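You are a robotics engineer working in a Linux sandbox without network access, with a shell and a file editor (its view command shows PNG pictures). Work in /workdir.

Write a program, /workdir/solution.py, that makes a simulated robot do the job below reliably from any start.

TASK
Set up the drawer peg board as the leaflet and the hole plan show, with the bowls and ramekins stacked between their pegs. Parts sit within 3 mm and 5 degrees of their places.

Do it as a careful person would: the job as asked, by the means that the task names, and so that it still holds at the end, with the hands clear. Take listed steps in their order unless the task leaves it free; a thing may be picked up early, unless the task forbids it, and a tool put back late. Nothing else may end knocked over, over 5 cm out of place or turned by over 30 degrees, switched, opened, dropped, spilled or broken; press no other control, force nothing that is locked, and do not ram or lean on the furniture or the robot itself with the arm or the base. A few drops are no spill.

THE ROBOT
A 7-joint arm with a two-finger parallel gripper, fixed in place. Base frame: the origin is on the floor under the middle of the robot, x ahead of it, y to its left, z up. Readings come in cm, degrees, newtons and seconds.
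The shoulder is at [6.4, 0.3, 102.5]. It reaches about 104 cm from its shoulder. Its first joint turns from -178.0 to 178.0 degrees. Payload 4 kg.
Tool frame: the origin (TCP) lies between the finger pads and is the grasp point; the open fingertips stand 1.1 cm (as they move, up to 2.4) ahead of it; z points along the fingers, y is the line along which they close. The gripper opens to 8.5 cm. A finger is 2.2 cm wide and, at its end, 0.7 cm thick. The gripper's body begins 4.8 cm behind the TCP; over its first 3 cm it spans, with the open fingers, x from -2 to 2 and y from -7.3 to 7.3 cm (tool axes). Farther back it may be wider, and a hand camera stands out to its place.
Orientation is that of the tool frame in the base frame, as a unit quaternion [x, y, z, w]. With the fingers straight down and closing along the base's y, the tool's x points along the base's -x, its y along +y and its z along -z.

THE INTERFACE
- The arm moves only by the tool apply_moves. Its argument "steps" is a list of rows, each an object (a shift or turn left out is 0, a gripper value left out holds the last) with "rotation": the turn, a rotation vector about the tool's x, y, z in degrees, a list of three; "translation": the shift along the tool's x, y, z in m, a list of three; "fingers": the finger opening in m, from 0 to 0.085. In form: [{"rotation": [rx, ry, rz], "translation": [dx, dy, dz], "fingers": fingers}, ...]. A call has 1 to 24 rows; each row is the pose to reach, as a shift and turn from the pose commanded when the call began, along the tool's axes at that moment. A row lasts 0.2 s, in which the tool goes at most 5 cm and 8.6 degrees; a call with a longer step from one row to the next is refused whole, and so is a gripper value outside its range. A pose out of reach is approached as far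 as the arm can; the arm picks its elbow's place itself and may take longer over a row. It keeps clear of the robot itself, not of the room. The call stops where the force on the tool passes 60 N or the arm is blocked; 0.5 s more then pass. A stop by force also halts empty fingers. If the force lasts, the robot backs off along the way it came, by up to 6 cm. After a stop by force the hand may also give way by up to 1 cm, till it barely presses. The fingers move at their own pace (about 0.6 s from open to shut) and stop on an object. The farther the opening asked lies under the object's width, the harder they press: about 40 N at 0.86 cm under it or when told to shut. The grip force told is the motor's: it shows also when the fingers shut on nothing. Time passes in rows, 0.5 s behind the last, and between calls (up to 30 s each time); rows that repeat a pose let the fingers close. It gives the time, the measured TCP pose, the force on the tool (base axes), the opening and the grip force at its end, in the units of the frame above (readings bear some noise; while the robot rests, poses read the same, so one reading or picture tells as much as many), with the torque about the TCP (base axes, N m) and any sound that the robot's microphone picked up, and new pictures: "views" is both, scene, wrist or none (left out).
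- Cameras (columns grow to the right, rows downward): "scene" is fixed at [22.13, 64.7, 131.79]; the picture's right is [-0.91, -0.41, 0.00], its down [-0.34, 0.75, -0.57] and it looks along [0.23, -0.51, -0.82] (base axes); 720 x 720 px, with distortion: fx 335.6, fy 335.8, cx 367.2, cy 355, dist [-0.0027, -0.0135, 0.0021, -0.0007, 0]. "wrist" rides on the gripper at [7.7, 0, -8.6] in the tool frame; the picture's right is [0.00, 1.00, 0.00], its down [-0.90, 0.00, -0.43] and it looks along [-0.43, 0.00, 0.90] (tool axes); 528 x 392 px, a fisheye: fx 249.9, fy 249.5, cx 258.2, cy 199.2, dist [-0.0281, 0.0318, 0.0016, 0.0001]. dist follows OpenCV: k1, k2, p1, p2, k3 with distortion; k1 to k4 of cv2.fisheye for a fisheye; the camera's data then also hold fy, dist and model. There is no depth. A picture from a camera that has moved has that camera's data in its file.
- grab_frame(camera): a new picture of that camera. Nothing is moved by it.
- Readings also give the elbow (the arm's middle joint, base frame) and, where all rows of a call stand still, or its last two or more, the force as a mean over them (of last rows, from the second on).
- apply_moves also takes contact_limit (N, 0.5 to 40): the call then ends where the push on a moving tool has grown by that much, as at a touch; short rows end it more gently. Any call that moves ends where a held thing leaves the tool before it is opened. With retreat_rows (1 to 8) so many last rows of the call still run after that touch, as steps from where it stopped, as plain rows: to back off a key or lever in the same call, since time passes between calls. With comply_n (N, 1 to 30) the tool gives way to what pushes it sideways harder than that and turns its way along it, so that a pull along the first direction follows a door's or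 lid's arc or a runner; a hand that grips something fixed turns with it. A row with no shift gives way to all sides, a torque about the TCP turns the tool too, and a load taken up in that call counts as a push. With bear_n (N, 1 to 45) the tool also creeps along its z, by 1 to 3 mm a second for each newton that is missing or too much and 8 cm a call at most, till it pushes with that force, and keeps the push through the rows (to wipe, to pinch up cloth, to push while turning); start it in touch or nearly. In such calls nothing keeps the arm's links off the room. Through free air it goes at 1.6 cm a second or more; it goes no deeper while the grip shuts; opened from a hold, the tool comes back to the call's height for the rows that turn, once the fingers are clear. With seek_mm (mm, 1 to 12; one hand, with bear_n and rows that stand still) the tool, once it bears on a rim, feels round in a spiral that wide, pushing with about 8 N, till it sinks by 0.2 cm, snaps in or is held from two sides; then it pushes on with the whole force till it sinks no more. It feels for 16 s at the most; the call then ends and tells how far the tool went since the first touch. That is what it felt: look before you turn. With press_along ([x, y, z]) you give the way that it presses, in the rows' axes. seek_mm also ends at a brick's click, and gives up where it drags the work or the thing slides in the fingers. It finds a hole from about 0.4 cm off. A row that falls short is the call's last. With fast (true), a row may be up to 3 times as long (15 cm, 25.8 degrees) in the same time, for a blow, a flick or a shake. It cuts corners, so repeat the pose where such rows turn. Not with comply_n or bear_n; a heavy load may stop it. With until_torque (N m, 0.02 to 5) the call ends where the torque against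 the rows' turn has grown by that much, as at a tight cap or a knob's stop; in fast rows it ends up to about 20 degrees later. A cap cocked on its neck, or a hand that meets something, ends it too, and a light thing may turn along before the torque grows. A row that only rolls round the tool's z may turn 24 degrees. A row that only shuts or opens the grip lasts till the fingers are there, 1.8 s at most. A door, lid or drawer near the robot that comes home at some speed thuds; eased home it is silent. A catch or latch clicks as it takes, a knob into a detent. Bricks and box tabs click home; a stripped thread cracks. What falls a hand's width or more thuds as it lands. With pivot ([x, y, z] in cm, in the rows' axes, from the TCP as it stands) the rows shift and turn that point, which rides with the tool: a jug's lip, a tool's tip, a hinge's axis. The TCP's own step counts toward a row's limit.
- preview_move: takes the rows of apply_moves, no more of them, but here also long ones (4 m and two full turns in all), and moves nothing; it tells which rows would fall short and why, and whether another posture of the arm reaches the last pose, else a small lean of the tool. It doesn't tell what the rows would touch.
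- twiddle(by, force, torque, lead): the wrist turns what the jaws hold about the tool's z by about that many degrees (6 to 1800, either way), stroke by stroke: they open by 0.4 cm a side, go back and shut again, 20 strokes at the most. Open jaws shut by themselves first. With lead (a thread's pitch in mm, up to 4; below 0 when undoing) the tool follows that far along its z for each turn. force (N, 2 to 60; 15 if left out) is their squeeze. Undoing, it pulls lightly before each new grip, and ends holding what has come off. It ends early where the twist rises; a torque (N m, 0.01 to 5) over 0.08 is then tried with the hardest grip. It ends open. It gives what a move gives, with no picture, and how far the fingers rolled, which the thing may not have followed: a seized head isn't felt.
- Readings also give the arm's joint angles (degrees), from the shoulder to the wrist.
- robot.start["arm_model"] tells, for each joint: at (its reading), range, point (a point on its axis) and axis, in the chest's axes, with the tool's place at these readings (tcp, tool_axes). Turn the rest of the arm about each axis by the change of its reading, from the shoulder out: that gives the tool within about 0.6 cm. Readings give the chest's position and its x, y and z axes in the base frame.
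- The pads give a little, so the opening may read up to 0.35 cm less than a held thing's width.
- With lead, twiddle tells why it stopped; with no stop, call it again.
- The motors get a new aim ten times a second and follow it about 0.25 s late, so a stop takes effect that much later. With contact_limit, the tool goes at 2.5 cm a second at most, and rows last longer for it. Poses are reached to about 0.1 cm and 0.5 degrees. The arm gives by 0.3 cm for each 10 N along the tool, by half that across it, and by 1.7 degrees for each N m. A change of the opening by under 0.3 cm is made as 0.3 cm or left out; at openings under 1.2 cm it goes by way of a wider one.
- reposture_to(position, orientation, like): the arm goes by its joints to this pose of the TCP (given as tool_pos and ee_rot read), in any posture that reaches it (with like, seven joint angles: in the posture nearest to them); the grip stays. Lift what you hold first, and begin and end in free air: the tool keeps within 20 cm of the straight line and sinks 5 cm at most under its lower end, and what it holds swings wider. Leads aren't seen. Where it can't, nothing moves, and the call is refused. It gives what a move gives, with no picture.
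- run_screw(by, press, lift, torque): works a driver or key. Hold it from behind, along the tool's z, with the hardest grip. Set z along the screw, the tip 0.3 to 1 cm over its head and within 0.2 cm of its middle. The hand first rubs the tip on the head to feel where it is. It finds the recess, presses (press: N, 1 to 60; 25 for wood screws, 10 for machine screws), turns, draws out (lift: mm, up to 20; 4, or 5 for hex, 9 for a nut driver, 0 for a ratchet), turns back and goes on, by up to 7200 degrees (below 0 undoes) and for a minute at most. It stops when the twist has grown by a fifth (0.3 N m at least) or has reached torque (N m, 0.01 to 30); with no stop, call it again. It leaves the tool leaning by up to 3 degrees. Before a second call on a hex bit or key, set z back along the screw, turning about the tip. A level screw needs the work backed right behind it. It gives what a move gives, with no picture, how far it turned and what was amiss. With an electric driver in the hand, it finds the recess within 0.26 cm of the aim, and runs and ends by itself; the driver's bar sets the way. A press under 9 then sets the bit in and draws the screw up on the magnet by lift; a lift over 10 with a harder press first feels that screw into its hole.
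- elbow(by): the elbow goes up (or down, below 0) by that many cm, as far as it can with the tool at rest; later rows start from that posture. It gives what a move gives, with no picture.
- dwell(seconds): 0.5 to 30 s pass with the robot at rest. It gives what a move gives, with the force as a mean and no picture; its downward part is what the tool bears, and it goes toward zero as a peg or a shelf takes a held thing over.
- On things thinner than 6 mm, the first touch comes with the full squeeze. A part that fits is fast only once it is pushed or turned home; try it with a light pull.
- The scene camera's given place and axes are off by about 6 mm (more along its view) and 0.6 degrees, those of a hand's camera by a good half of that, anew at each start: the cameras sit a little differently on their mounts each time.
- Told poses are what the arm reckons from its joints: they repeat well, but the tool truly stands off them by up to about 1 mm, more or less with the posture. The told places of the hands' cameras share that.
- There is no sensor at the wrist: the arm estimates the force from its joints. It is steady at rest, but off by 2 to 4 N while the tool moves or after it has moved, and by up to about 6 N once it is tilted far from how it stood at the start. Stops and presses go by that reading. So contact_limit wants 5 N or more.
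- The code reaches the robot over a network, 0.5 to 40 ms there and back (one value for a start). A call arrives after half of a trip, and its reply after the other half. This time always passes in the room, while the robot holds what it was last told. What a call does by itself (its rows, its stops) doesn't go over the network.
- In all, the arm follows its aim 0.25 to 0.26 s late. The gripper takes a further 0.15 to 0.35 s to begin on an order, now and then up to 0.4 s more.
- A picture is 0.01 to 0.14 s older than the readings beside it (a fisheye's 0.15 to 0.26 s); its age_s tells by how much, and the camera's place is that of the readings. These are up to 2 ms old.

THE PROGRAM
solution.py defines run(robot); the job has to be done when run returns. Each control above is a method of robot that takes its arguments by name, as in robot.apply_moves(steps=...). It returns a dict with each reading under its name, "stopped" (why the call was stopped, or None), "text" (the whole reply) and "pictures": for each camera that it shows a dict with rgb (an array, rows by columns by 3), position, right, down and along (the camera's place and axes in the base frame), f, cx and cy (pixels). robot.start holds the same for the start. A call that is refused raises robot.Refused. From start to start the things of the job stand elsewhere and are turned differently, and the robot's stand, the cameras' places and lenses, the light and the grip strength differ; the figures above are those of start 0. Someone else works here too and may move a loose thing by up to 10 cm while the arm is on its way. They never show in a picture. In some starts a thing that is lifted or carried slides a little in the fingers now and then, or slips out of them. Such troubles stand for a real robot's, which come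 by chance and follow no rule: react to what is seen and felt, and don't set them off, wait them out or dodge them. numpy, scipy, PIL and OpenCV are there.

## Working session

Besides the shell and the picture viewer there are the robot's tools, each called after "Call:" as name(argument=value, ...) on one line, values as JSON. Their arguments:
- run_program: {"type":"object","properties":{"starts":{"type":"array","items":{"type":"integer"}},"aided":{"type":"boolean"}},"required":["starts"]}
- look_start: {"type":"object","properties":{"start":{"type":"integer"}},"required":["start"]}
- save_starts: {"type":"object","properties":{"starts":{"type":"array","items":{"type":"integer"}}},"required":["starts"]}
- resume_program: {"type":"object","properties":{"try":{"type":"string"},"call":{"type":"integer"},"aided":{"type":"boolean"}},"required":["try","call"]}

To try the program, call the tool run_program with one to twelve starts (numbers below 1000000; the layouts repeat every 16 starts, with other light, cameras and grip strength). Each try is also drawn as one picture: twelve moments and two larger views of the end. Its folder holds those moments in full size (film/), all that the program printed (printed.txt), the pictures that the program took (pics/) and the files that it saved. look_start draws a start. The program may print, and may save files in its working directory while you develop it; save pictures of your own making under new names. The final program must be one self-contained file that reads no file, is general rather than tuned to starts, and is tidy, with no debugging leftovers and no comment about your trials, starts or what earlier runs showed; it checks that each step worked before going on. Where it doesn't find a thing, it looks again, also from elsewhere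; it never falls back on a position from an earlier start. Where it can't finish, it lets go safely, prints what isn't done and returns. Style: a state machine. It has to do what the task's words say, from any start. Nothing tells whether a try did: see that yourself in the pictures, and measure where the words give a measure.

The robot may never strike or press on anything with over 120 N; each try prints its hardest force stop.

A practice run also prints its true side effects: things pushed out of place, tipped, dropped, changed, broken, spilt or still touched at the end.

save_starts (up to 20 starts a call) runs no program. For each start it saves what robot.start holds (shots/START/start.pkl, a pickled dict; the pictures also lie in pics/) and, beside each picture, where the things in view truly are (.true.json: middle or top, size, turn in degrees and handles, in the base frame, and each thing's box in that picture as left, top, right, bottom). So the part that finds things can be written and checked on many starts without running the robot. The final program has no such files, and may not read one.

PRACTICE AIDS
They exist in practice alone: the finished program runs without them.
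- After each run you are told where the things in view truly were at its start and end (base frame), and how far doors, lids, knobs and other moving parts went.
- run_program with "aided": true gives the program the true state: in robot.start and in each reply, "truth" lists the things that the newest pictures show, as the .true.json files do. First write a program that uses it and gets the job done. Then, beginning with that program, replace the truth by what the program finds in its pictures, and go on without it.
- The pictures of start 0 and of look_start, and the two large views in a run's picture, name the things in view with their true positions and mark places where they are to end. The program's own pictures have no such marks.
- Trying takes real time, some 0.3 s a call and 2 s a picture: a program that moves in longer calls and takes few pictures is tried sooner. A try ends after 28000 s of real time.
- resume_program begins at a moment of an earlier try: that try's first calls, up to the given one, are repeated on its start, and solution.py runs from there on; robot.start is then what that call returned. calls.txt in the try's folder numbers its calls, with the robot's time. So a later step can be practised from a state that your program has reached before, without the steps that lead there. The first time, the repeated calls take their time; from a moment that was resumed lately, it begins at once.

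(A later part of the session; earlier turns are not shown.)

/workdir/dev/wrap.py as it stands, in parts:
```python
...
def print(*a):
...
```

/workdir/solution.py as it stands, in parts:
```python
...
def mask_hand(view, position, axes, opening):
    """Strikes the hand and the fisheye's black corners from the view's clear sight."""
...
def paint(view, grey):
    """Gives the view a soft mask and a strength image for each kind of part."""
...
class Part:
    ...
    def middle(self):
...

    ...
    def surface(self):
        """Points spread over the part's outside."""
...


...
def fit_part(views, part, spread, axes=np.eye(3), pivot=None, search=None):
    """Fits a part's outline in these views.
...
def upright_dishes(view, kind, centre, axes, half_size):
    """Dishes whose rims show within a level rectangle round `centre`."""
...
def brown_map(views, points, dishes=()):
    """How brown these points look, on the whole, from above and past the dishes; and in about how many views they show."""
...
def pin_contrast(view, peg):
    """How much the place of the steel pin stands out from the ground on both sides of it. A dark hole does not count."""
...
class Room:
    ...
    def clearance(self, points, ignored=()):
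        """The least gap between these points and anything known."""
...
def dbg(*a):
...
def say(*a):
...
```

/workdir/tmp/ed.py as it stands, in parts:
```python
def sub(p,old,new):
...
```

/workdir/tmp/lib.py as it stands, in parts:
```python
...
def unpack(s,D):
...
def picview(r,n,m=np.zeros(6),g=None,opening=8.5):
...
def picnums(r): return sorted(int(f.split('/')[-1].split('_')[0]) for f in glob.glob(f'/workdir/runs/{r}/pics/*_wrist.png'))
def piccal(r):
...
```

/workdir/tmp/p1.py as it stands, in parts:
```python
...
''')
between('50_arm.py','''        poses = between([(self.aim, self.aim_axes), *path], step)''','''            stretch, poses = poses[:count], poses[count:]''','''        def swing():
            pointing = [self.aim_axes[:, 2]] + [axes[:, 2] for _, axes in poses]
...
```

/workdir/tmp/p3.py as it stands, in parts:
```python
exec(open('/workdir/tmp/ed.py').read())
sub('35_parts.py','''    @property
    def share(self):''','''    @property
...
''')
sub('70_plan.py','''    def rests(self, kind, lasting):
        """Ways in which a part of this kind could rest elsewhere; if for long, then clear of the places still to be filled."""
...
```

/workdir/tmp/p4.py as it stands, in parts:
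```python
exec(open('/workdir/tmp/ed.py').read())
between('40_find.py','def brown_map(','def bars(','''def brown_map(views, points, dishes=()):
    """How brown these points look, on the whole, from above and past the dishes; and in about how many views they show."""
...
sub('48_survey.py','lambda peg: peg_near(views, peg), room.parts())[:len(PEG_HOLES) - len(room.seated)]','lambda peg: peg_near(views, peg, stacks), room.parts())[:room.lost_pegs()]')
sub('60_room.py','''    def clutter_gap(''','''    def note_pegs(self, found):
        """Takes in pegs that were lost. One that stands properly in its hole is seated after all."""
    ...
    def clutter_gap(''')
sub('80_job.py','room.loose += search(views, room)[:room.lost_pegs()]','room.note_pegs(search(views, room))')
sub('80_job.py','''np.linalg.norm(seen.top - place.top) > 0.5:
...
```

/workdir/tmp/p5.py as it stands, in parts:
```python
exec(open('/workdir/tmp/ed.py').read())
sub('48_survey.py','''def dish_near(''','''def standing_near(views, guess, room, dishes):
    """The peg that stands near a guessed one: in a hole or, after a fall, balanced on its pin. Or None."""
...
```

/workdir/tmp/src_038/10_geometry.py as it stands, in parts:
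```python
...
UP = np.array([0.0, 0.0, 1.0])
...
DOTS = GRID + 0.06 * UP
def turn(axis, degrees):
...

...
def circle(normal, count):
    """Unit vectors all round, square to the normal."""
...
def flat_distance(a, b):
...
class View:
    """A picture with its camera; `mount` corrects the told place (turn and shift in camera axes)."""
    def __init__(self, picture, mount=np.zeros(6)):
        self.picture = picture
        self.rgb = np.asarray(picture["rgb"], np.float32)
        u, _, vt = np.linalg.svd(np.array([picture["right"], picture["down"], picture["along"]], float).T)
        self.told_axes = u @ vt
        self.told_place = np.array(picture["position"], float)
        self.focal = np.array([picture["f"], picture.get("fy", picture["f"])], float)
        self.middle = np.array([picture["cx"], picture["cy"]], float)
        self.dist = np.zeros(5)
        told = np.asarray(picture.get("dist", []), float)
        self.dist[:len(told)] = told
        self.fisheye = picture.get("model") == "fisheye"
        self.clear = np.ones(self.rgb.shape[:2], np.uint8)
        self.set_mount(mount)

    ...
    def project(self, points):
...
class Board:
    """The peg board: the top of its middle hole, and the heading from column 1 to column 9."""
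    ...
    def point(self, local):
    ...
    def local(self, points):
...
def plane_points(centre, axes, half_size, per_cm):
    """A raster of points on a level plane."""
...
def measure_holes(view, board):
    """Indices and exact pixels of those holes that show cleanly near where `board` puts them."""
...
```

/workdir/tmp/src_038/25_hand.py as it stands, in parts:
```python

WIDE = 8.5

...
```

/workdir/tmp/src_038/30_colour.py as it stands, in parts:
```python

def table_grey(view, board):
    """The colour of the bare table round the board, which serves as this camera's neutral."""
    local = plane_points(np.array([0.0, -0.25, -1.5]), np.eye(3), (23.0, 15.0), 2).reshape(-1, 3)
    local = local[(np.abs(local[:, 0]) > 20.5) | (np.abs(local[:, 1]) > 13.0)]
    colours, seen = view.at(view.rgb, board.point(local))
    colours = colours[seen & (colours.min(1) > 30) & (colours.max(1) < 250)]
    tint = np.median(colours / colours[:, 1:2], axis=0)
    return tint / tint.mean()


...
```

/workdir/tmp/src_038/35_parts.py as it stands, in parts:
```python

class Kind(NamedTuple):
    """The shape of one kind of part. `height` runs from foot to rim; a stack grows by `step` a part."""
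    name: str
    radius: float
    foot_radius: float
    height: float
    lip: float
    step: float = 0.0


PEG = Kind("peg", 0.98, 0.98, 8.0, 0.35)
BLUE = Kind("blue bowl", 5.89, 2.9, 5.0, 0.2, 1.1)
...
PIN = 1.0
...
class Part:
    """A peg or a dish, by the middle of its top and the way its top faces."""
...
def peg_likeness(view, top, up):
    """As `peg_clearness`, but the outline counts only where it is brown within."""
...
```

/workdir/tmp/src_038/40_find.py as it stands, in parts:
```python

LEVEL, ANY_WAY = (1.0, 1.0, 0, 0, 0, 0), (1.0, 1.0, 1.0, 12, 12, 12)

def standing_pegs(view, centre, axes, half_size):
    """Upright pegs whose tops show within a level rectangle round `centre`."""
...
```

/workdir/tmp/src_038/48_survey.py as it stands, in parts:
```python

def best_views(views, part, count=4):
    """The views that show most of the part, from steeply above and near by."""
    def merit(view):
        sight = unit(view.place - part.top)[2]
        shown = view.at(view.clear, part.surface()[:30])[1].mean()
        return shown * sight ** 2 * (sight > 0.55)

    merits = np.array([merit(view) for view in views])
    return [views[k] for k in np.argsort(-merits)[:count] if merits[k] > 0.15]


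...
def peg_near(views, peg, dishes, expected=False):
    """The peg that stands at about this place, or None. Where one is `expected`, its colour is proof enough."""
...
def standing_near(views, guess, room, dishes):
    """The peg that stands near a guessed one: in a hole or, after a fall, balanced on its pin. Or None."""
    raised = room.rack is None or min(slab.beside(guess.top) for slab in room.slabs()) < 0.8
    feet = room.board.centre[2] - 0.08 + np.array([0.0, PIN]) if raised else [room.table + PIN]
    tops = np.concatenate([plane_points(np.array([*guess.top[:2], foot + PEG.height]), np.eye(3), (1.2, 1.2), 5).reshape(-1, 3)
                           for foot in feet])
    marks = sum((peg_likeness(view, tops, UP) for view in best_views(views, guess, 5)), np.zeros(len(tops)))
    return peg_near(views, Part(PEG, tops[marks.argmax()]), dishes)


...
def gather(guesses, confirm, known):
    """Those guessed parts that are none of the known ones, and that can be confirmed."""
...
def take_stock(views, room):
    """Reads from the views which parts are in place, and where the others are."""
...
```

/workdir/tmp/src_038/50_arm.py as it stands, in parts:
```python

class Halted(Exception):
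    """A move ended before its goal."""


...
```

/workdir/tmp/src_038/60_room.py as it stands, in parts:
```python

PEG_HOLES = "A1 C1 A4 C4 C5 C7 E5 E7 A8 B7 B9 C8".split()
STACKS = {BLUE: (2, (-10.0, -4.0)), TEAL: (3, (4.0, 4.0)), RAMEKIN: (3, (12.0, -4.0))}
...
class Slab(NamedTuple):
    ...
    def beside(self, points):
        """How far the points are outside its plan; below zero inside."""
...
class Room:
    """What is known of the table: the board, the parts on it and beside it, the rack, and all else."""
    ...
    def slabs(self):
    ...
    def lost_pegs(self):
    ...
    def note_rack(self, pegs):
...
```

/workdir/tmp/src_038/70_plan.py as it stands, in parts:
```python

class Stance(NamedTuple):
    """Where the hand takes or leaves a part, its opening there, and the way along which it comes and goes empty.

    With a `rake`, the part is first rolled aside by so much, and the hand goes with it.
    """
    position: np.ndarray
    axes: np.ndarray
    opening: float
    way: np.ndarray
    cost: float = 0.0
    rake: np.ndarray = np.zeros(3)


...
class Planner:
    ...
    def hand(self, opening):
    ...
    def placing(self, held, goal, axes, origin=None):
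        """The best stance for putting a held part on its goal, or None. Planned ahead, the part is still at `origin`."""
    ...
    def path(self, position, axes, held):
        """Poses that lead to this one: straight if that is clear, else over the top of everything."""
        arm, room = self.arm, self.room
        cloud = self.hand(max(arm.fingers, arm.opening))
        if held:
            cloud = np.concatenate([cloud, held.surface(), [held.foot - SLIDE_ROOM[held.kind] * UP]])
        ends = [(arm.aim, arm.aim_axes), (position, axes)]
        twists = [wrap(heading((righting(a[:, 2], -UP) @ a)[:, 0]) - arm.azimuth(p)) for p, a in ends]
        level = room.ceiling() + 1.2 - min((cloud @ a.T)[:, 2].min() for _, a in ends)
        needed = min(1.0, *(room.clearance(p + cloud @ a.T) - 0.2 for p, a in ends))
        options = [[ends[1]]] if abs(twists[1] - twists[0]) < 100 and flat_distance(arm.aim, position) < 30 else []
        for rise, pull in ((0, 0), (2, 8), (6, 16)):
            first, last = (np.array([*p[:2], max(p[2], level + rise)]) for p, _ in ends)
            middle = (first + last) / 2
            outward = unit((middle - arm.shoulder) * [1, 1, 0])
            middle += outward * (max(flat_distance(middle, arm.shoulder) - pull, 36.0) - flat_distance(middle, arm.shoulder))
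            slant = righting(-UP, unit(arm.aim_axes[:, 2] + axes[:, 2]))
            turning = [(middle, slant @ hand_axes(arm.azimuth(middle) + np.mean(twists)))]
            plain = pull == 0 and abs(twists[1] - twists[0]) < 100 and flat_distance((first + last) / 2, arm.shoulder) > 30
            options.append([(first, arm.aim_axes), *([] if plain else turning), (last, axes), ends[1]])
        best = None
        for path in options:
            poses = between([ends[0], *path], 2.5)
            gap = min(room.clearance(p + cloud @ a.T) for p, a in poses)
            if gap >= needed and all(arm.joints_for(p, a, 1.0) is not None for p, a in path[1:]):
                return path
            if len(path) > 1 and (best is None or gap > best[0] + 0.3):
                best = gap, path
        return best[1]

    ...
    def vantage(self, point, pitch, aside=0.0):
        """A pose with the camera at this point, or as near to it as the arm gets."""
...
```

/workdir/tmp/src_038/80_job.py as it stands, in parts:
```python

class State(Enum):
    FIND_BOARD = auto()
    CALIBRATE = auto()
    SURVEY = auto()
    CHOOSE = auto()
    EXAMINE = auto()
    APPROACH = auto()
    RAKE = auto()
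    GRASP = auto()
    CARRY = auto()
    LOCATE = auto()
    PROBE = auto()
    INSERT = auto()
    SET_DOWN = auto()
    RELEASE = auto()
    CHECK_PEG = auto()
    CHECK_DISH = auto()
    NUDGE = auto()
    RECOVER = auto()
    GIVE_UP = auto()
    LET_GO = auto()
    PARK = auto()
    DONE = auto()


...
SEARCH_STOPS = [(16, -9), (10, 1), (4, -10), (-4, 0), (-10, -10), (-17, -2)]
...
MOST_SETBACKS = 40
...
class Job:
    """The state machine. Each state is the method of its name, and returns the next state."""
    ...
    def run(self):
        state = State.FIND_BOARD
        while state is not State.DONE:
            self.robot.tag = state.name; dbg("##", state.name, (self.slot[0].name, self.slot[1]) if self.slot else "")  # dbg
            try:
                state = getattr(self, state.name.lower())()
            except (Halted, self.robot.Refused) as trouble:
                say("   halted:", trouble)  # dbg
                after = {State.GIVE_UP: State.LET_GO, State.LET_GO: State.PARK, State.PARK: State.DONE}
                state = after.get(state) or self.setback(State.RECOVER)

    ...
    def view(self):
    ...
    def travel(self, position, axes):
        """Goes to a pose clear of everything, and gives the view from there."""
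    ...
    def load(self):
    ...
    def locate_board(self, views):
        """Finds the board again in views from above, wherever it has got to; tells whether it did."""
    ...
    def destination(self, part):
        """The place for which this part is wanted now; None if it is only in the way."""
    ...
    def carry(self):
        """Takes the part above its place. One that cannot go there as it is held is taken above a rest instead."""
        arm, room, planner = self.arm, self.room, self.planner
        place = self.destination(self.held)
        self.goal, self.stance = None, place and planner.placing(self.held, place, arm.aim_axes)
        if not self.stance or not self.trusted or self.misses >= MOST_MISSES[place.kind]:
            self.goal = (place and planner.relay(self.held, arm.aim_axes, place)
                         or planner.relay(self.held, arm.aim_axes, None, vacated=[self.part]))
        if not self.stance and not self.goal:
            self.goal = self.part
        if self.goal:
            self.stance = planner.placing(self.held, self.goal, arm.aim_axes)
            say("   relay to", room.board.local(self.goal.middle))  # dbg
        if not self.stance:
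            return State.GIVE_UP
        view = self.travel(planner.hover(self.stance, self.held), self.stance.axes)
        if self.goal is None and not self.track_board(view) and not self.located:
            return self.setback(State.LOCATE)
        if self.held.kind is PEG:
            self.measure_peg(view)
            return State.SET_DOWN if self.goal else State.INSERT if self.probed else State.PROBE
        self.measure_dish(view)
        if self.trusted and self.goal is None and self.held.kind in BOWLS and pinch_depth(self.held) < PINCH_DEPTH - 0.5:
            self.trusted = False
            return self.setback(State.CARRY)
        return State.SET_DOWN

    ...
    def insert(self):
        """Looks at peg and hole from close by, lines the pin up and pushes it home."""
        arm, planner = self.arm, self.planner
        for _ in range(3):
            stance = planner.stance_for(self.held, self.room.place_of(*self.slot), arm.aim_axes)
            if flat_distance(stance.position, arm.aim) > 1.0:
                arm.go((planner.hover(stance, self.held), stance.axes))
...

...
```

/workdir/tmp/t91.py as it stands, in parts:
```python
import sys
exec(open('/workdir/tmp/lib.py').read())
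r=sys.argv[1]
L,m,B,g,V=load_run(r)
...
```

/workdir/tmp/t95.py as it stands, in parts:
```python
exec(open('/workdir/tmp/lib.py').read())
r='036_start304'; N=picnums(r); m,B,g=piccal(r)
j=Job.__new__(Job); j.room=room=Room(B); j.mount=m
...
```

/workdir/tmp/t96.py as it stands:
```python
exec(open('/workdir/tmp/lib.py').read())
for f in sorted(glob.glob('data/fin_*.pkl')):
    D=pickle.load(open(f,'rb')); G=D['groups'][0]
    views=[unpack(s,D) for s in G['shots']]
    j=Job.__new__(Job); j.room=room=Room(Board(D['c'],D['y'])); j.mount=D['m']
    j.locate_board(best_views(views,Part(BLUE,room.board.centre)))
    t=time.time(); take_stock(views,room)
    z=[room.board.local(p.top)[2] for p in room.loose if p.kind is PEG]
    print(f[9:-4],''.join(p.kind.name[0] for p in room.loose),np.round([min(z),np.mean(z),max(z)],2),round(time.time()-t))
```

View /workdir/runs/038_start333/film.png

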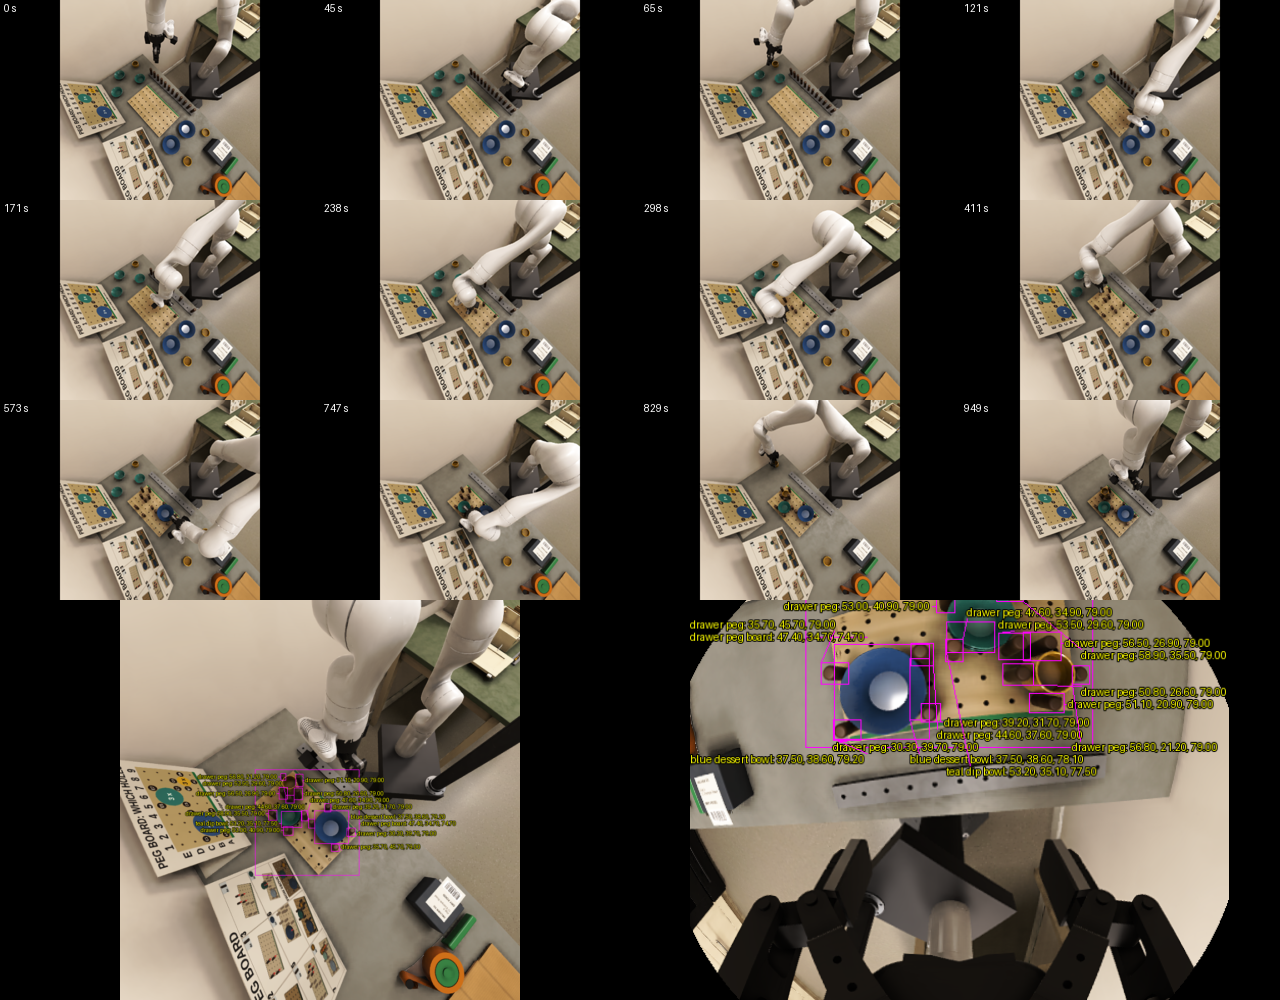

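```bash
cd /workdir; grep -A9 "^survey" runs/038_start329/log.txt | grep -E "teal|survey" | cut -c1-120;  grep -E "teal" runs/038_start329/log.txt | grep -v "##" | head -4| cut -c1-120; python3 tmp/t91.py 038_start325 >/dev/null; cat > tmp/t97.py <<'E'
import sys
exec(open('/workdir/tmp/lib.py').read())
def marks_for(views,guess,room):
    out=[]
    for dz in (0,1):
        tops=plane_points(np.array([*guess.top[:2],room.board.centre[2]-.08+dz+8]),np.eye(3),(1.2,1.2),5).reshape(-1,3)
        near=best_views(views,guess,5)
        if not near: return None
        out.append(np.mean([peg_likeness(v,tops,UP) for v in near],axis=0).max())
    return out[1]-out[0]
if sys.argv[1]=='a':
  for f in sorted(glob.glob('data/fin_*.pkl')):
    D=pickle.load(open(f,'rb')); G=D['groups'][0]
    views=[unpack(s,D) for s in G['shots']]
    j=Job.__new__(Job); j.room=room=Room(Board(D['c'],D['y'])); j.mount=D['m']
    j.locate_board(best_views(views,Part(BLUE,room.board.centre)))
    gs=[p for v in views for p in standing_pegs(v,room.board.point([0,-22,7.9]),room.board.axes,(35,10)) if p.share>.75]
    gs=gather(gs,lambda p:p,[])
    print(f[9:-4],np.sort([marks_for(views,p,room) for p in gs]))
else:
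  r='036_start304'; N=picnums(r); m,B,g=piccal(r); room=Room(B)
  for first in (293,322,352,375,404,428):
    k=N.index(first); views=[picview(r,n,m,g) for n in N[k:k+12]]
    print(first,marks_for(views,Part(PEG,B.point([15.5,-18.6,7.9])),room))
E
python3 tmp/t97.py b > tmp/o1.txt & python3 tmp/t97.py a; wait; cat tmp/o1.txt
```

```text
survey: seated 0 stacked [0, 0, 0] loose PPPPPPPPPPPPBBTTTRRR
survey: seated 12 stacked [2, 1, 0] loose TTRRR
     teal bowl [41.2   4.61  2.29] 0 [1.   1.   0.99 0.97]
     teal bowl [30.38 11.05  2.29] 0 [0.99 0.96 0.92 0.92]
## CHOOSE ('teal bowl', 1)
survey: seated 12 stacked [2, 3, 3] loose 
     teal bowl [27.59 -9.64  2.29] 0 [1. 1. 1. 1.]
     teal bowl [41.19  4.64  2.29] 0 [0.99 0.99 0.94 0.61]
     teal bowl [28.25  7.4   2.29] 0 [1.   0.97 0.96 0.94]
   setback GRASP ('teal bowl', 1) -> SURVEY call 322
021_start208 [-0.25 -0.2  -0.19 -0.15 -0.15 -0.14 -0.1  -0.09 -0.09 -0.09 -0.07 -0.06]
021_start209 [-0.18 -0.17 -0.15 -0.12 -0.11 -0.1  -0.1  -0.09 -0.08 -0.07 -0.05 -0.04]
021_start212 [-0.26 -0.22 -0.2  -0.2  -0.18 -0.18 -0.18 -0.16 -0.14 -0.12 -0.09 -0.07]
021_start215 [-0.15 -0.15 -0.14 -0.14 -0.14 -0.13 -0.13 -0.12 -0.12 -0.11 -0.11 -0.08]
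021_start217 [-0.18 -0.18 -0.17 -0.17 -0.14 -0.14 -0.14 -0.13 -0.13 -0.13 -0.12 -0.12 -0.12]
021_start219 [-0.19 -0.17 -0.16 -0.15 -0.14 -0.13 -0.13 -0.11 -0.11 -0.1  -0.09 -0.04]
021_start223 [-0.2  -0.2  -0.17 -0.13 -0.11 -0.11 -0.11 -0.1  -0.1  -0.09 -0.08 -0.04]
036_start300 [-0.24 -0.15 -0.14 -0.13 -0.12 -0.11 -0.11 -0.09 -0.08 -0.07 -0.07 -0.07]
036_start306 [-0.22 -0.17 -0.12 -0.12 -0.11 -0.1  -0.09 -0.08 -0.07 -0.06 -0.05 -0.04]
036_start308 [-0.25 -0.25 -0.18 -0.17 -0.16 -0.16 -0.14 -0.12 -0.12 -0.11 -0.1  -0.1 ]
036_start311 [-0.16 -0.14 -0.14 -0.13 -0.12 -0.12 -0.11 -0.11 -0.11 -0.11 -0.08 -0.07]
038_start325 [-0.11 -0.09 -0.09 -0.09 -0.07 -0.07 -0.07 -0.04 -0.03 -0.03 -0.03 -0.02 -0.02  0.02]
cal misfit 0.19879871864129656
293 0.07701069
322 -0.005849302
352 0.14878792
375 0.16226125
404 0.07621986
428 0.09724116
```

```bash
cd /workdir; cat > tmp/p6.py <<'E'
exec(open('/workdir/tmp/ed.py').read())
sub('48_survey.py','''    raised = room.rack is None or min(slab.beside(guess.top) for slab in room.slabs()) < 0.8
    feet = room.board.centre[2] - 0.08 + np.array([0.0, PIN]) if raised else [room.table + PIN]
''','''    level = room.board.centre[2] - 0.1
    if room.rack is None or any(flat_distance(guess.top, hole) < 0.4 for hole in room.rack_holes):
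        return peg_near(views, Part(PEG, [*guess.top[:2], level + PEG.height]), dishes)
    feet = [level, level + PIN] if min(slab.beside(guess.top) for slab in room.slabs()) < 0.8 else [room.table + PIN]
''')
E
python3 tmp/p6.py; cat > tmp/t95.py <<'E'
exec(open('/workdir/tmp/lib.py').read())
r='036_start304'; N=picnums(r); m,B,g=piccal(r)
j=Job.__new__(Job); j.room=room=Room(B); j.mount=m
v1=[picview(r,n,m,g) for n in N[7+1:7+13]]; take_stock(v1,room); room.note_rack([p for p in room.loose if p.kind is PEG]); del v1
for first in (173,293,322,352,375,404,428):
    k=N.index(first); v2=[picview(r,n,m,g) for n in N[k:k+12]]; room.seated=set(PEG_HOLES)
    take_stock(v2,room); print(first,'lost',room.lost_pegs(),[B.local(p.top) for p in room.loose if p.kind is PEG])
E
python3 tmp/t95.py > tmp/o1.txt & python3 tmp/t96.py; wait; cat tmp/o1.txt
```

```text
021_start208 ppppppppppppbbtttrrr [7.93 7.97 7.99] 13
021_start209 ppppppppppppbbtttrrr [7.83 7.92 7.99] 16
021_start212 ppppppppppppbbtttrrr [7.88 7.94 7.99] 14
021_start215 ppppppppppppbbtttrrr [7.95 7.98 8.02] 13
021_start217 ppppppppppppbbtttrrr [7.87 7.92 7.95] 13
021_start219 ppppppppppppbbtttrrr [7.88 7.91 7.94] 9
021_start223 ppppppppppppbbtttrrr [7.91 7.95 8.  ] 11
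036_start300 ppppppppppppbbtttrrr [7.87 7.94 8.03] 11
036_start306 ppppppppppppbbtttrrr [7.89 7.97 8.06] 11
036_start308 ppppppppppppbbtttrrr [7.85 7.94 8.03] 9
036_start311 ppppppppppppbbtttrrr [7.92 7.95 7.98] 13
038_start325 ppppppppppppbbtttrrr [7.9  7.94 7.97] 10
cal misfit 0.19879871864129656
173 lost 0 [array([-21.26, -27.6 ,   7.86]), array([-17.15, -26.67,   7.9 ]), array([ -4.85, -23.94,   7.88]), array([ 19.79, -18.51,   7.93]), array([ 23.89, -17.61,   7.94]), array([ 15.05, -18.36,   8.94])]
293 lost 0 [array([ 15.06, -18.37,   8.87])]
322 lost 0 [array([ 15.08, -18.42,   8.84])]
352 lost 0 [array([ 15.09, -18.38,   8.86])]
375 lost 0 [array([ 15.04, -18.39,   8.89])]
404 lost 0 [array([ 15.04, -18.38,   8.85])]
428 lost 0 [array([ 15.09, -18.4 ,   8.88])]
```

```bash
cd /workdir; cat > final.sh <<'E'
#!/bin/bash
cd /workdir; cat src/*.py | grep -v '# dbg$' | sed 's/except (Halted, self.robot.Refused) as trouble:/except (Halted, self.robot.Refused):/' > solution.py
python3 - <<'P'
import ast,re,collections
src=open('/workdir/solution.py').read(); t=ast.parse(src)
words=collections.Counter(re.findall(r'[A-Za-z_]\w*',src))
names=set()
for n in ast.walk(t):
    if isinstance(n,(ast.FunctionDef,ast.ClassDef)): names.add(n.name)
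    elif isinstance(n,ast.Name) and isinstance(n.ctx,ast.Store): names.add(n.id)
    elif isinstance(n,ast.Attribute) and isinstance(n.ctx,ast.Store): names.add(n.attr)
    elif isinstance(n,ast.alias): names.add(n.asname or n.name)
print('once:',[n for n in names if words[n]<2 and words[n.upper()]<2])
for f in ast.walk(t):
    if isinstance(f,ast.FunctionDef):
        st={n.id for n in ast.walk(f) if isinstance(n,ast.Name) and isinstance(n.ctx,ast.Store)}|{a.arg for a in f.args.args}
        ld={n.id for n in ast.walk(f) if isinstance(n,ast.Name) and isinstance(n.ctx,ast.Load)}
        if st-ld-{'_','self'}: print('unused in',f.name,st-ld-{'_','self'})
at=collections.Counter(n.attr for n in ast.walk(t) if isinstance(n,ast.Attribute) and isinstance(n.ctx,ast.Load))
print('attrs never read:',{n.attr for n in ast.walk(t) if isinstance(n,ast.Attribute) and isinstance(n.ctx,ast.Store) and not at[n.attr]})
print('lines',src.count('\n'),'long',sum(len(l)>130 for l in src.split('\n')),'max',max(map(len,src.split('\n'))),'dbg',re.findall(r'\bdbg\b|\bsay\(|truth',src))
P
E
chmod +x final.sh; ./final.sh; sed -n 1,75p src/10_geometry.py; sed -n '/^def plane_points/,$p' src/10_geometry.py; cat src/20_board.py src/45_stereo.py
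```

```text
once: []
unused in carry {'room'}
attrs never read: {'picture'}
lines 2115 long 9 max 141 dbg []
from collections import Counter
from copy import copy
from enum import Enum, auto
from functools import lru_cache
from itertools import product
from typing import NamedTuple

import cv2
import numpy as np
from scipy.optimize import least_squares
from scipy.spatial import ConvexHull, cKDTree
from scipy.spatial.transform import Rotation

UP = np.array([0.0, 0.0, 1.0])
PITCH = 4.0
HOLE_RADIUS = 0.43
GRID = np.array([[PITCH * (c - 4), PITCH * (r - 2), 0.0] for r in range(5) for c in range(9)])
DOTS = GRID + 0.06 * UP


def turn(axis, degrees):
    return spin(np.radians(degrees) * np.eye(3)["xyz".index(axis)])


def spin(rotation_vector):
    return cv2.Rodrigues(np.asarray(rotation_vector, float))[0]


def unit(v):
    return v / np.linalg.norm(v, axis=-1, keepdims=True)


def dot(a, b):
    return (a * b).sum(-1, keepdims=True)


def circle(normal, count):
    """Unit vectors all round, square to the normal."""
    a = unit(np.cross(normal, [0.6, 0.8, 0.0] if abs(normal[2]) > 0.3 else UP))
    angle = np.arange(count) * 2 * np.pi / count
    return np.outer(np.cos(angle), a) + np.outer(np.sin(angle), np.cross(normal, a))


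def wrap(degrees):
    return (degrees + 180.0) % 360.0 - 180.0


def heading(v):
    return float(np.degrees(np.arctan2(v[1], v[0])))


def flat_distance(a, b):
    return float(np.hypot(a[0] - b[0], a[1] - b[1]))


def beyond(hull, points):
    """How far points lie outside a hull, in plan; below zero inside."""
    return (points[..., :2] @ hull.equations[:, :2].T + hull.equations[:, 2]).max(-1)


def angle_between(a, b):
    return float(np.degrees(np.arccos(np.clip((np.trace(a.T @ b) - 1) / 2, -1, 1))))


def righting(direction, wanted):
    """The smallest turn that brings one direction onto another."""
    axis = np.cross(direction, wanted)
    size = np.linalg.norm(axis)
    return spin(axis / max(size, 1e-9) * np.arctan2(size, direction @ wanted))


def between(path, step):
    """Poses at most `step` cm and 7.5 degrees apart along a path of poses, slowing down at each of them."""
    poses = []
    for (position, axes), (goal, goal_axes) in zip(path, path[1:]):
def plane_points(centre, axes, half_size, per_cm):
    """A raster of points on a level plane."""
    u, v = (np.arange(-int(h * per_cm), int(h * per_cm) + 1) / per_cm for h in half_size)
    return centre + u[None, :, None] * axes[:, 0] + v[:, None, None] * axes[:, 1]


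def measure_holes(view, board):
    """Indices and exact pixels of those holes that show cleanly near where `board` puts them."""
    patch = plane_points(np.zeros(3), np.eye(3), (0.9, 0.9), 15)
    reach = np.hypot(patch[..., 0], patch[..., 1])
    ring = (reach > 0.66) & (reach < 0.86)
    spots = board.point(DOTS)
    red = np.ascontiguousarray(view.rgb[..., 0])
    for window in (0.9, 0.75, 0.65, 0.65):
        values, seen = view.at(red, spots[:, None, None] + patch)
        wood = np.maximum(np.median(values[:, ring], axis=1), 1.0)[:, None, None]
        dark = np.clip((0.85 * wood - values) / (0.55 * wood), 0, 1) * (reach < window)
        area = dark.sum((1, 2))
        spots = spots + (dark[..., None] * patch).sum((1, 2)) / np.maximum(area, 1e-6)[:, None]
    radius = np.sqrt(area / np.pi) / 15
    clean = (values[:, ring] < 0.62 * wood[:, 0]).mean(1) < 0.03
    good = seen.all((1, 2)) & clean & (wood[:, 0, 0] > 45) & (0.5 * HOLE_RADIUS < radius) & (radius < 1.25 * HOLE_RADIUS)
    return np.flatnonzero(good), view.project(spots[good])


def dark_dots(view, centre, half_size):
    """Places of hole-sized dark dots on a bright ground, taken to lie level with `centre`."""
    points = plane_points(centre, np.eye(3), (half_size, half_size), 5)
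    red, seen = view.at(np.ascontiguousarray(view.rgb[..., 0]), points)
    core = cv2.GaussianBlur(red, (0, 0), 1.0)
    ring = np.zeros((11, 11), np.uint8)
    cv2.circle(ring, (5, 5), 5, 1, 1)
    ground = cv2.erode(cv2.GaussianBlur(red, (0, 0), 0.7), ring)
    lowest = core <= cv2.erode(core, np.ones((7, 7), np.uint8))
    return points[lowest & seen & (core < 0.86 * ground) & (ground > 50)]


def grow_lattice(dots, seed):
    """Dots that continue a square cross of neighbours round the seed, and their lattice indices."""
    offsets = dots[:, :2] - dots[seed, :2]
    length = np.hypot(*offsets.T)
    near = offsets[(length > 0.75 * PITCH) & (length < 1.3 * PITCH)]
    for a in near:
        cross = np.array([[-a[1], a[0]], -a])
        gaps = np.linalg.norm(near[None] - cross[:, None], axis=2)
        if gaps.min(1).max() > 0.6:
            continue
        basis, origin = np.array([a, near[gaps[0].argmin()]]), np.zeros(2)
        for reach in (1, 2, 4, 8, 8):
            exact = (offsets - origin) @ np.linalg.inv(basis)
            index = np.round(exact)
            member = (np.abs(exact - index).max(1) < 0.13) & (np.abs(index).max(1) <= reach)
            design = np.column_stack([index[member], np.ones(member.sum())])
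            if np.linalg.matrix_rank(design) < 3:
                return None
            solved = np.linalg.lstsq(design, offsets[member], rcond=None)[0]
            basis, origin = solved[:2], solved[2]
            if np.linalg.det(basis) < 0.4 * PITCH ** 2:
                return None
        return np.flatnonzero(member), index[member].astype(int)
    return None


def fit_board(view, board, holes, pixels):
    """The board that best explains these hole pixels, and the median misfit in pixels."""
    def moved(x):
        return Board(board.centre + x[:3], board.yaw + x[3])

    fit = least_squares(lambda x: (view.project(moved(x).point(DOTS[holes])) - pixels).ravel(),
                        np.zeros(4), loss="soft_l1", f_scale=0.5)
    return moved(fit.x), float(np.median(np.hypot(*fit.fun.reshape(-1, 2).T)))


def outline_fit(view, board):
    """How well the green front edge and the bare wood at the other edges agree with `board`."""
    run = np.linspace(-1, 1, 25)
    front = np.column_stack([17 * run, 0 * run - 10.3, 0 * run])
    others = np.concatenate([np.column_stack([17 * run, 0 * run + 10.0, 0 * run]),
                             np.column_stack([0 * run - 18.0, 8 * run, 0 * run]),
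                             np.column_stack([0 * run + 18.0, 8 * run, 0 * run])])
    colours, seen = view.at(view.rgb, board.point(front))
    green = seen & (colours[:, 1] > 1.05 * colours[:, 0])
    colours, seen = view.at(view.rgb, board.point(others))
    inner, _ = view.at(view.rgb, board.point(GRID[:8] + [2, 6, 0]))
    wood = np.median(inner[:, 2] / (inner[:, 0] + 1))
    foreign = seen & (colours[:, 2] / (colours[:, 0] + 1) > wood + 0.17) & (colours[:, 0] > 50)
    return green.mean() - foreign.mean()


def find_board(view, around, half_size, least=14):
    """Searches a picture for the grid of holes; gives the board and its count of holes, or None."""
    dots = dark_dots(view, around, half_size)
    spent = np.zeros(len(dots), bool)
    found = []
    for seed in range(len(dots)):
        lattice = None if spent[seed] else grow_lattice(dots, seed)
        if lattice is None or len(lattice[0]) < least:
            continue
        members, index = lattice
        spent[members] = True
        windows = []
        for _ in range(4):
            index = np.column_stack([index[:, 1], -index[:, 0]])
            for column in range(index[:, 0].min() - 4, index[:, 0].max()):
                for row in range(index[:, 1].min() - 2, index[:, 1].max()):
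                    cell = index - [column, row]
                    inside = (cell >= 0).all(1) & (cell < [9, 5]).all(1)
                    windows.append((inside.sum(), members[inside], cell[inside] @ [1, 9]))
        most = max(w[0] for w in windows)
        for count, member, holes in windows:
            if count < max(least, most - 1):
                continue
            seen, model = dots[member, 0] + 1j * dots[member, 1], GRID[holes, 0] + 1j * GRID[holes, 1]
            yaw = np.angle(np.vdot(model - model.mean(), seen - seen.mean()))
            centre = seen.mean() - np.exp(1j * yaw) * model.mean()
            board = Board([centre.real, centre.imag, around[2]], np.degrees(yaw))
            board, misfit = fit_board(view, board, holes, view.project(dots[member]))
            if misfit < 1.6:
                found.append((count + 10 * outline_fit(view, board), board, count))
    if not found:
        return None
    return max(found, key=lambda f: f[0])[1:]


def fit_mount(sights, board, mount=None):
    """Fits the board, and the camera's mount unless it is given, to the holes seen in several views.

    `sights` holds for each view the indices and pixels of its holes. Gives mount, board and misfit in pixels.
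    """
    def unpacked(x):
        return x[4:] if mount is None else mount, Board(board.centre + x[:3], board.yaw + x[3])

    def misfit(x):
        trial_mount, trial_board = unpacked(x)
        for view, _, _ in sights:
            view.set_mount(trial_mount)
        return np.concatenate([(view.project(trial_board.point(DOTS[holes])) - pixels).ravel() for view, holes, pixels in sights])

    x = least_squares(misfit, np.zeros(10 if mount is None else 4), loss="soft_l1", f_scale=0.3).x
    return *unpacked(x), float(np.percentile(np.abs(misfit(x)), 80))


def raised_points(left, right, table, lowest=2.0):
    """Points of whatever stands up from the table, from two views taken side by side at one height."""
    per_cm, spare, depth = 4, 8, 64
    base = right.place - left.place
    axes = turn("z", heading(base))
    middle = np.array([*left.place[:2], table]) + 20 * axes[:, 1]
    points = plane_points(middle, axes, (70, 50), per_cm)
    images, sights = zip(*(view.at(cv2.cvtColor(view.rgb, cv2.COLOR_RGB2GRAY), points) for view in (left, right)))
    matcher = cv2.StereoSGBM_create(-spare, depth, 7, 400, 3000, disp12MaxDiff=1, uniquenessRatio=15,
                                    speckleWindowSize=150, speckleRange=1, mode=cv2.STEREO_SGBM_MODE_HH)
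    shift = matcher.compute(*(image.astype(np.uint8) for image in images)) / 16.0
    rows, columns = np.indices(shift.shape)
    partner = rows, np.clip(columns - np.round(shift).astype(int), 0, columns.max())
    sights = [cv2.erode(sight.astype(np.uint8), np.ones((9, 9), np.uint8)) > 0 for sight in sights]
    a, b = (cv2.Sobel(image, -1, 1, 0) / 8 for image in (images[0], images[1][partner]))
    power = cv2.blur(a * a + b * b, (7, 7))
    sure = sights[0] & sights[1][partner] & (np.abs(a) > 3) & (2 * cv2.blur(a * b, (7, 7)) > 0.85 * power) & (shift > 0)
    part = shift[sure] / (shift[sure] + per_cm * np.linalg.norm(base))
    found = points[sure] + part[:, None] * (left.place - points[sure])
    _, cell, counts = np.unique(np.round(found / 1.5), axis=0, return_inverse=True, return_counts=True)
    found = (np.column_stack([np.bincount(cell.ravel(), found[:, k]) for k in range(3)]) / counts[:, None])[counts >= 6]
    return found[found[:, 2] > table + lowest]
```

```bash
cd /workdir; cat > tmp/p7.py <<'E'
exec(open('/workdir/tmp/ed.py').read())
sub('10_geometry.py','from collections import Counter\n','''"""Sets up the drawer peg board: twelve pegs in the leaflet's order, then the bowls and ramekins between them.

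All is found in the cameras' pictures. Lengths are in cm and angles in degrees; `axes` are rotation matrices.
The state machine is the class `Job` at the end of the file.
"""
from collections import Counter
''')
sub('10_geometry.py','        self.picture = picture\n','')
sub('10_geometry.py','def turn(axis','# Geometry\n\ndef turn(axis')
sub('20_board.py','def measure_holes(','# Seeing the board, and calibrating the camera on its holes\n\ndef measure_holes(')
sub('25_hand.py','WIDE = 8.5','# The shape of the hand\n\nWIDE = 8.5')
sub('30_colour.py','def table_grey(','# Colours\n\ndef table_grey(')
sub('35_parts.py','class Kind(','# The parts, and fitting their outlines\n\nclass Kind(')
sub('40_find.py','LEVEL, ANY_WAY = (1.0, 1.0, 0, 0, 0, 0), (1.0, 1.0, 1.0, 12, 12, 12)','# Finding things in pictures\n\nLEVEL, ANY_WAY = (1.0, 1.0, 0, 0, 0, 0), (1.0, 1.0, 1.0, 12, 12, 12)')
sub('48_survey.py','def best_views(','# Taking stock from many views\n\ndef best_views(')
sub('50_arm.py','class Halted(','# Moving the arm\n\nclass Halted(')
sub('60_room.py','PEG_HOLES = "A1','# The plan, and what is on the table\n\nPEG_HOLES = "A1')
sub('70_plan.py','class Stance(','# Planning grasps and paths\n\nclass Stance(')
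sub('80_job.py','class State(','# The state machine\n\nclass State(')
sub('80_job.py','''        arm, room, planner = self.arm, self.room, self.planner
        place = self.destination(self.held)''','''        arm, planner = self.arm, self.planner
        place = self.destination(self.held)''')
sub('80_job.py','say("   relay to", room.board','say("   relay to", self.room.board')
sub('80_job.py','except (Halted, self.robot.Refused) as trouble:','except (Halted, ValueError, self.robot.Refused) as trouble:')
sub('80_job.py','say("   halted:", trouble)  # dbg','say("   halted:", repr(trouble)); dbg(traceback.format_exc()[-400:] if isinstance(trouble, ValueError) else "")  # dbg')
sub('80_job.py','''        arm, room = self.arm, self.room
        arm.fingers = WIDE
        jitter''','''        if self.surveys > MOST_SETBACKS:
            return State.GIVE_UP
        arm, room = self.arm, self.room
        arm.fingers = WIDE
        jitter''')
E
python3 tmp/p7.py; sed -i 's/except (Halted, self.robot.Refused) as trouble:\/except (Halted, self.robot.Refused):/ as trouble:\/:/' final.sh; grep -n sed final.sh; ./final.sh; awk 'length>126 {print NR": "$0}' solution.py; grep -n "except" solution.py; grep -n "^# " solution.py
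```

```text
2:cd /workdir; cat src/*.py | grep -v '# dbg$' | sed 's/ as trouble:/:/' > solution.py
18:        if st-ld-{'_','self'}: print('unused in',f.name,st-ld-{'_','self'})
once: []
unused in carry {'room'}
attrs never read: set()
lines 2121 long 9 max 141 dbg []
303:         return np.concatenate([(view.project(trial_board.point(DOTS[holes])) - pixels).ravel() for view, holes, pixels in sights])
521:     return dot(np.cos(slope) * spokes - np.sin(slope) * dish.up, unit(view.place - dish.top - dish.kind.radius * spokes))[:, 0]
653:         along, aside, lift, swing, slope = (a.ravel() for a in np.meshgrid(*(step * np.arange(-n, n + 1) for step, n in steps)))
759:     maps = (brown_map(views, fitted.top + points, dishes) for points in (-np.outer(np.arange(0.5, PEG.height), UP), circle(UP, 6) / 2))
771:     tops = np.concatenate([plane_points(np.array([*guess.top[:2], foot + PEG.height]), np.eye(3), (1.2, 1.2), 5).reshape(-1, 3)
801:         return all(flat_distance(part.top, other.top) > 0.8 * (part.kind.radius + other.kind.radius) for other in known + found)
847:             return fit_part(views, Part(PEG, [*part.middle[:2], ground + PEG.radius] + up * PEG.height / 2, up), (1, 1, 0, 0, 0, 5))
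857:         room.stacked[kind] = 0 if dish is None else int(np.clip(round((dish.top[2] - places[0].top[2]) / kind.step), 0, count - 1)) + 1
870:             guesses = [dish for view in views for dish in upright_dishes(view, kind, centre + (kind.height - 1.2) * UP, board.axes, (54, 34))
1273:         stops = [stance.position - back * stance.way for back in (0, 1.5, 3)] + [stance.position + 2 * UP, (above + stance.position) / 2]
1280:         awkwardness = abs(joints[6]) / 150 + abs(joints[4]) / 60 + max(0.0, 12 - joints[5] * np.cos(np.radians(joints[4]))) / 4
1359:             options = [np.column_stack([level, -UP, np.cross(UP, level)]) @ np.array([held.up, under, np.cross(held.up, under)])]
1401:             stance = self.room.clearance(rest.surface() + UP, [origin] * bool(origin)) > 1.0 and self.placing(held, rest, axes, origin)
1535:         return paint(mask_hand(View(arm.reply["pictures"]["wrist"], self.mount), arm.position, arm.axes, arm.opening), self.grey)
1726:                     camera = arm.reply.get("pictures", {}).get("wrist") or self.robot.grab_frame(camera="wrist")["pictures"]["wrist"]
1782:             views += [self.travel(*self.planner.vantage(room.board.point(np.add([u, v, 27], jitter)), 15)) for u, v in SEARCH_STOPS]
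1805:         parts = sorted(room.loose, key=lambda part: (not room.on_board(part), not part.askew, flat_distance(part.top, origin)))
1831:             marks = [np.nansum([pin_contrast(view, way) for view in self.close_views]) + 2 * way.shares[:, :2].mean() for way in ways]
1879:         touched = np.linalg.norm(stance.position - arm.aim) > 4.2 and arm.feel(stance.position - 3.7 * stance.way - arm.aim, 8)
1926:         views = [without(self.travel(*self.planner.vantage(room.board.point([u, -10, 36]), 0)), [self.load()]) for u in (-8, 8)]
1934:         cloud = np.concatenate([self.planner.hand(arm.opening), self.held.surface()]) @ stance.axes.T + stance.position + PIN * UP
1517:            except (Halted, self.robot.Refused):
26:# GeometryTraceback (most recent call last):
  File "/workdir/tmp/p7.py", line 11, in <module>
    sub('20_board.py','def measure_holes(','# Seeing the board, and calibrating the camera on its holes\n\ndef measure_holes(')
    ~~~^^^^^^^^^^^^^^^^^^^^^^^^^^^^^^^^^^^^^^^^^^^^^^^^^^^^^^^^^^^^^^^^^^^^^^^^^^^^^^^^^^^^^^^^^^^^^^^^^^^^^^^^^^^^^^^^^^^^^^^^
  File "<string>", line 2, in sub
AssertionError: ('/workdir/src/20_board.py', 'def measure_holes(', 0)
```

```bash
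cd /workdir; grep -n "^def \|^class " src/10_geometry.py src/20_board.py | cut -c1-70 | tr '\n' ';'; python3 - <<'E'
s=open('/workdir/tmp/p7.py').read().split('\n')
k=[i for i,l in enumerate(s) if l.startswith("sub('20_board.py'")][0]
s=[s[0],s[k].replace('20_board','10_geometry')]+s[k+1:]
open('/workdir/tmp/p7b.py','w').write('\n'.join(s))
E
python3 tmp/p7b.py; cat > tmp/p8.py <<'E'
exec(open('/workdir/tmp/ed.py').read())
sub('20_board.py','''        return np.concatenate([(view.project(trial_board.point(DOTS[holes])) - pixels).ravel() for view, holes, pixels in sights])''',
'''        return np.concatenate([view.project(trial_board.point(DOTS[holes])) - pixels for view, holes, pixels in sights]).ravel()''')
sub('48_survey.py','''    maps = (brown_map(views, fitted.top + points, dishes) for points in (-np.outer(np.arange(0.5, PEG.height), UP), circle(UP, 6) / 2))
''','''    core, face = fitted.top - np.outer(np.arange(0.5, PEG.height), UP), fitted.top + circle(UP, 6) / 2
    maps = (brown_map(views, points, dishes) for points in (core, face))
''')
sub('48_survey.py','''            return fit_part(views, Part(PEG, [*part.middle[:2], ground + PEG.radius] + up * PEG.height / 2, up), (1, 1, 0, 0, 0, 5))''',
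'''            flat = Part(PEG, [*part.middle[:2], ground + PEG.radius] + up * PEG.height / 2, up)
            return fit_part(views, flat, (1, 1, 0, 0, 0, 5))''')
sub('48_survey.py','''        room.stacked[kind] = 0 if dish is None else int(np.clip(round((dish.top[2] - places[0].top[2]) / kind.step), 0, count - 1)) + 1
''','''        room.stacked[kind] = 0 if dish is None else 1 + int(np.argmin([abs(dish.top[2] - place.top[2]) for place in places]))
''')
sub('48_survey.py','''            guesses = [dish for view in views for dish in upright_dishes(view, kind, centre + (kind.height - 1.2) * UP, board.axes, (54, 34))
                       if dish.share > 0.4]''','''            rims = centre + (kind.height - 1.2) * UP
            guesses = [dish for view in views for dish in upright_dishes(view, kind, rims, board.axes, (54, 34))
                       if dish.share > 0.4]''')
sub('70_plan.py','''        stops = [stance.position - back * stance.way for back in (0, 1.5, 3)] + [stance.position + 2 * UP, (above + stance.position) / 2]
''','''        stops = [stance.position - back * stance.way for back in (0, 1.5, 3)]
        stops += [stance.position + 2 * UP, (above + stance.position) / 2]
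''')
sub('70_plan.py','''            options = [np.column_stack([level, -UP, np.cross(UP, level)]) @ np.array([held.up, under, np.cross(held.up, under)])]
''','''            lying = np.column_stack([level, -UP, np.cross(UP, level)])
            options = [lying @ np.array([held.up, under, np.cross(held.up, under)])]
''')
sub('70_plan.py','''            stance = self.room.clearance(rest.surface() + UP, [origin] * bool(origin)) > 1.0 and self.placing(held, rest, axes, origin)
''','''            roomy = self.room.clearance(rest.surface() + UP, [origin] * bool(origin)) > 1.0
            stance = roomy and self.placing(held, rest, axes, origin)
''')
sub('80_job.py','''        return paint(mask_hand(View(arm.reply["pictures"]["wrist"], self.mount), arm.position, arm.axes, arm.opening), self.grey)''',
'''        view = View(arm.reply["pictures"]["wrist"], self.mount)
        return paint(mask_hand(view, arm.position, arm.axes, arm.opening), self.grey)''')
sub('80_job.py','''                    camera = arm.reply.get("pictures", {}).get("wrist") or self.robot.grab_frame(camera="wrist")["pictures"]["wrist"]
''','''                    camera = pictures.get("wrist") or self.robot.grab_frame(camera="wrist")["pictures"]["wrist"]
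''')
sub('80_job.py','''            views += [self.travel(*self.planner.vantage(room.board.point(np.add([u, v, 27], jitter)), 15)) for u, v in SEARCH_STOPS]
''','''            for u, v in SEARCH_STOPS:
                views.append(self.travel(*self.planner.vantage(room.board.point(np.add([u, v, 27], jitter)), 15)))
''')
sub('80_job.py','''            marks = [np.nansum([pin_contrast(view, way) for view in self.close_views]) + 2 * way.shares[:, :2].mean() for way in ways]
''','''            marks = [np.nansum([pin_contrast(view, way) for view in self.close_views]) + 2 * way.shares[:, :2].mean()
                     for way in ways]
''')
sub('80_job.py','''        cloud = np.concatenate([self.planner.hand(arm.opening), self.held.surface()]) @ stance.axes.T + stance.position + PIN * UP
''','''        cloud = np.concatenate([self.planner.hand(arm.opening), self.held.surface()])
        cloud = cloud @ stance.axes.T + stance.position + PIN * UP
''')
E
python3 tmp/p8.py; ./final.sh; grep -n "except" solution.py; grep -n -B3 -A3 "^# " solution.py | head -40; sed -n '/def find_board(self)/,/def calibrate/p' solution.py
```

```text
src/10_geometry.py:28:def turn(axis, degrees):;src/10_geometry.py:32:def spin(rotation_vector):;src/10_geometry.py:36:def unit(v):;src/10_geometry.py:40:def dot(a, b):;src/10_geometry.py:44:def circle(normal, count):;src/10_geometry.py:51:def wrap(degrees):;src/10_geometry.py:55:def heading(v):;src/10_geometry.py:59:def flat_distance(a, b):;src/10_geometry.py:63:def beyond(hull, points):;src/10_geometry.py:68:def angle_between(a, b):;src/10_geometry.py:72:def righting(direction, wanted):;src/10_geometry.py:79:def between(path, step):;src/10_geometry.py:90:def hand_axes(facing, pitch=0.0, roll=0.0):;src/10_geometry.py:98:class View:;src/10_geometry.py:149:class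 Board:;src/10_geometry.py:167:def plane_points(centre, axes, half_size, per_c;src/10_geometry.py:173:def measure_holes(view, board):;src/20_board.py:3:def dark_dots(view, centre, half_size):;src/20_board.py:15:def grow_lattice(dots, seed):;src/20_board.py:41:def fit_board(view, board, holes, pixels):;src/20_board.py:51:def outline_fit(view, board):;src/20_board.py:67:def find_board(view, around, half_size, least=14):;src/20_board.py:102:def fit_mount(sights, board, mount=None):;once: []
attrs never read: set()
lines 2153 long 0 max 128 dbg []
1543:            except (Halted, ValueError, self.robot.Refused):
23-DOTS = GRID + 0.06 * UP
24-
25-
26:# Geometry
27-
28-def turn(axis, degrees):
29-    return spin(np.radians(degrees) * np.eye(3)["xyz".index(axis)])
--
170-    return centre + u[None, :, None] * axes[:, 0] + v[:, None, None] * axes[:, 1]
171-
172-
173:# Seeing the board, and calibrating the camera on its holes
174-
175-def measure_holes(view, board):
176-    """Indices and exact pixels of those holes that show cleanly near where `board` puts them."""
--
308-    return *unpacked(x), float(np.percentile(np.abs(misfit(x)), 80))
309-
310-
311:# The shape of the hand
312-
313-WIDE = 8.5
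314-
--
364-    return np.concatenate(fingers + body + fittings)
365-
366-
367:# Colours
368-
369-def table_grey(view, board):
370-    """The colour of the bare table round the board, which serves as this camera's neutral."""
--
412-    return (score >= cv2.dilate(score, np.ones((span, span), np.uint8))) & (score > least)
413-
414-
415:# The parts, and fitting their outlines
416-
417-class Kind(NamedTuple):
418-    """The shape of one kind of part. `height` runs from foot to rim; a stack grows by `step` a part."""
--
    def find_board(self):
        """Finds the board in the scene camera, if need be with the arm out of the way, or in the hand's camera."""
        arm = self.arm
        ahead = np.array([40.0, 20.0, arm.shoulder[2] - 27])
        arm.shift(max(6.0, arm.shoulder[2] + 4 - arm.aim[2]) * UP)
        for outward in (None, -20, 20, 60, 90):
            if outward is None:
                pictures = self.robot.grab_frame(camera="scene")["pictures"]
            else:
                arm.repose(arm.shoulder + turn("z", outward) @ [44, 0, 6], hand_axes(outward, 25))
                arm.go((arm.aim, arm.aim_axes), picture=True)
                pictures = {**self.robot.grab_frame(camera="scene")["pictures"], **arm.reply["pictures"]}
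            for picture in pictures.values():
                found = find_board(View(picture), ahead, 75)
                if found:
                    self.room = Room(found[0])
                    camera = pictures.get("wrist") or self.robot.grab_frame(camera="wrist")["pictures"]["wrist"]
                    self.planner = Planner(arm, self.room, (camera["position"] - arm.position) @ arm.axes)
                    return State.CALIBRATE
        return State.GIVE_UP

    def calibrate(self):
```

```bash
cd /workdir; cp -r src tmp/src_039; cp solution.py tmp/final_039.py; python3 -c "import solution"; rm -rf __pycache__
```

```text
(no output)
```

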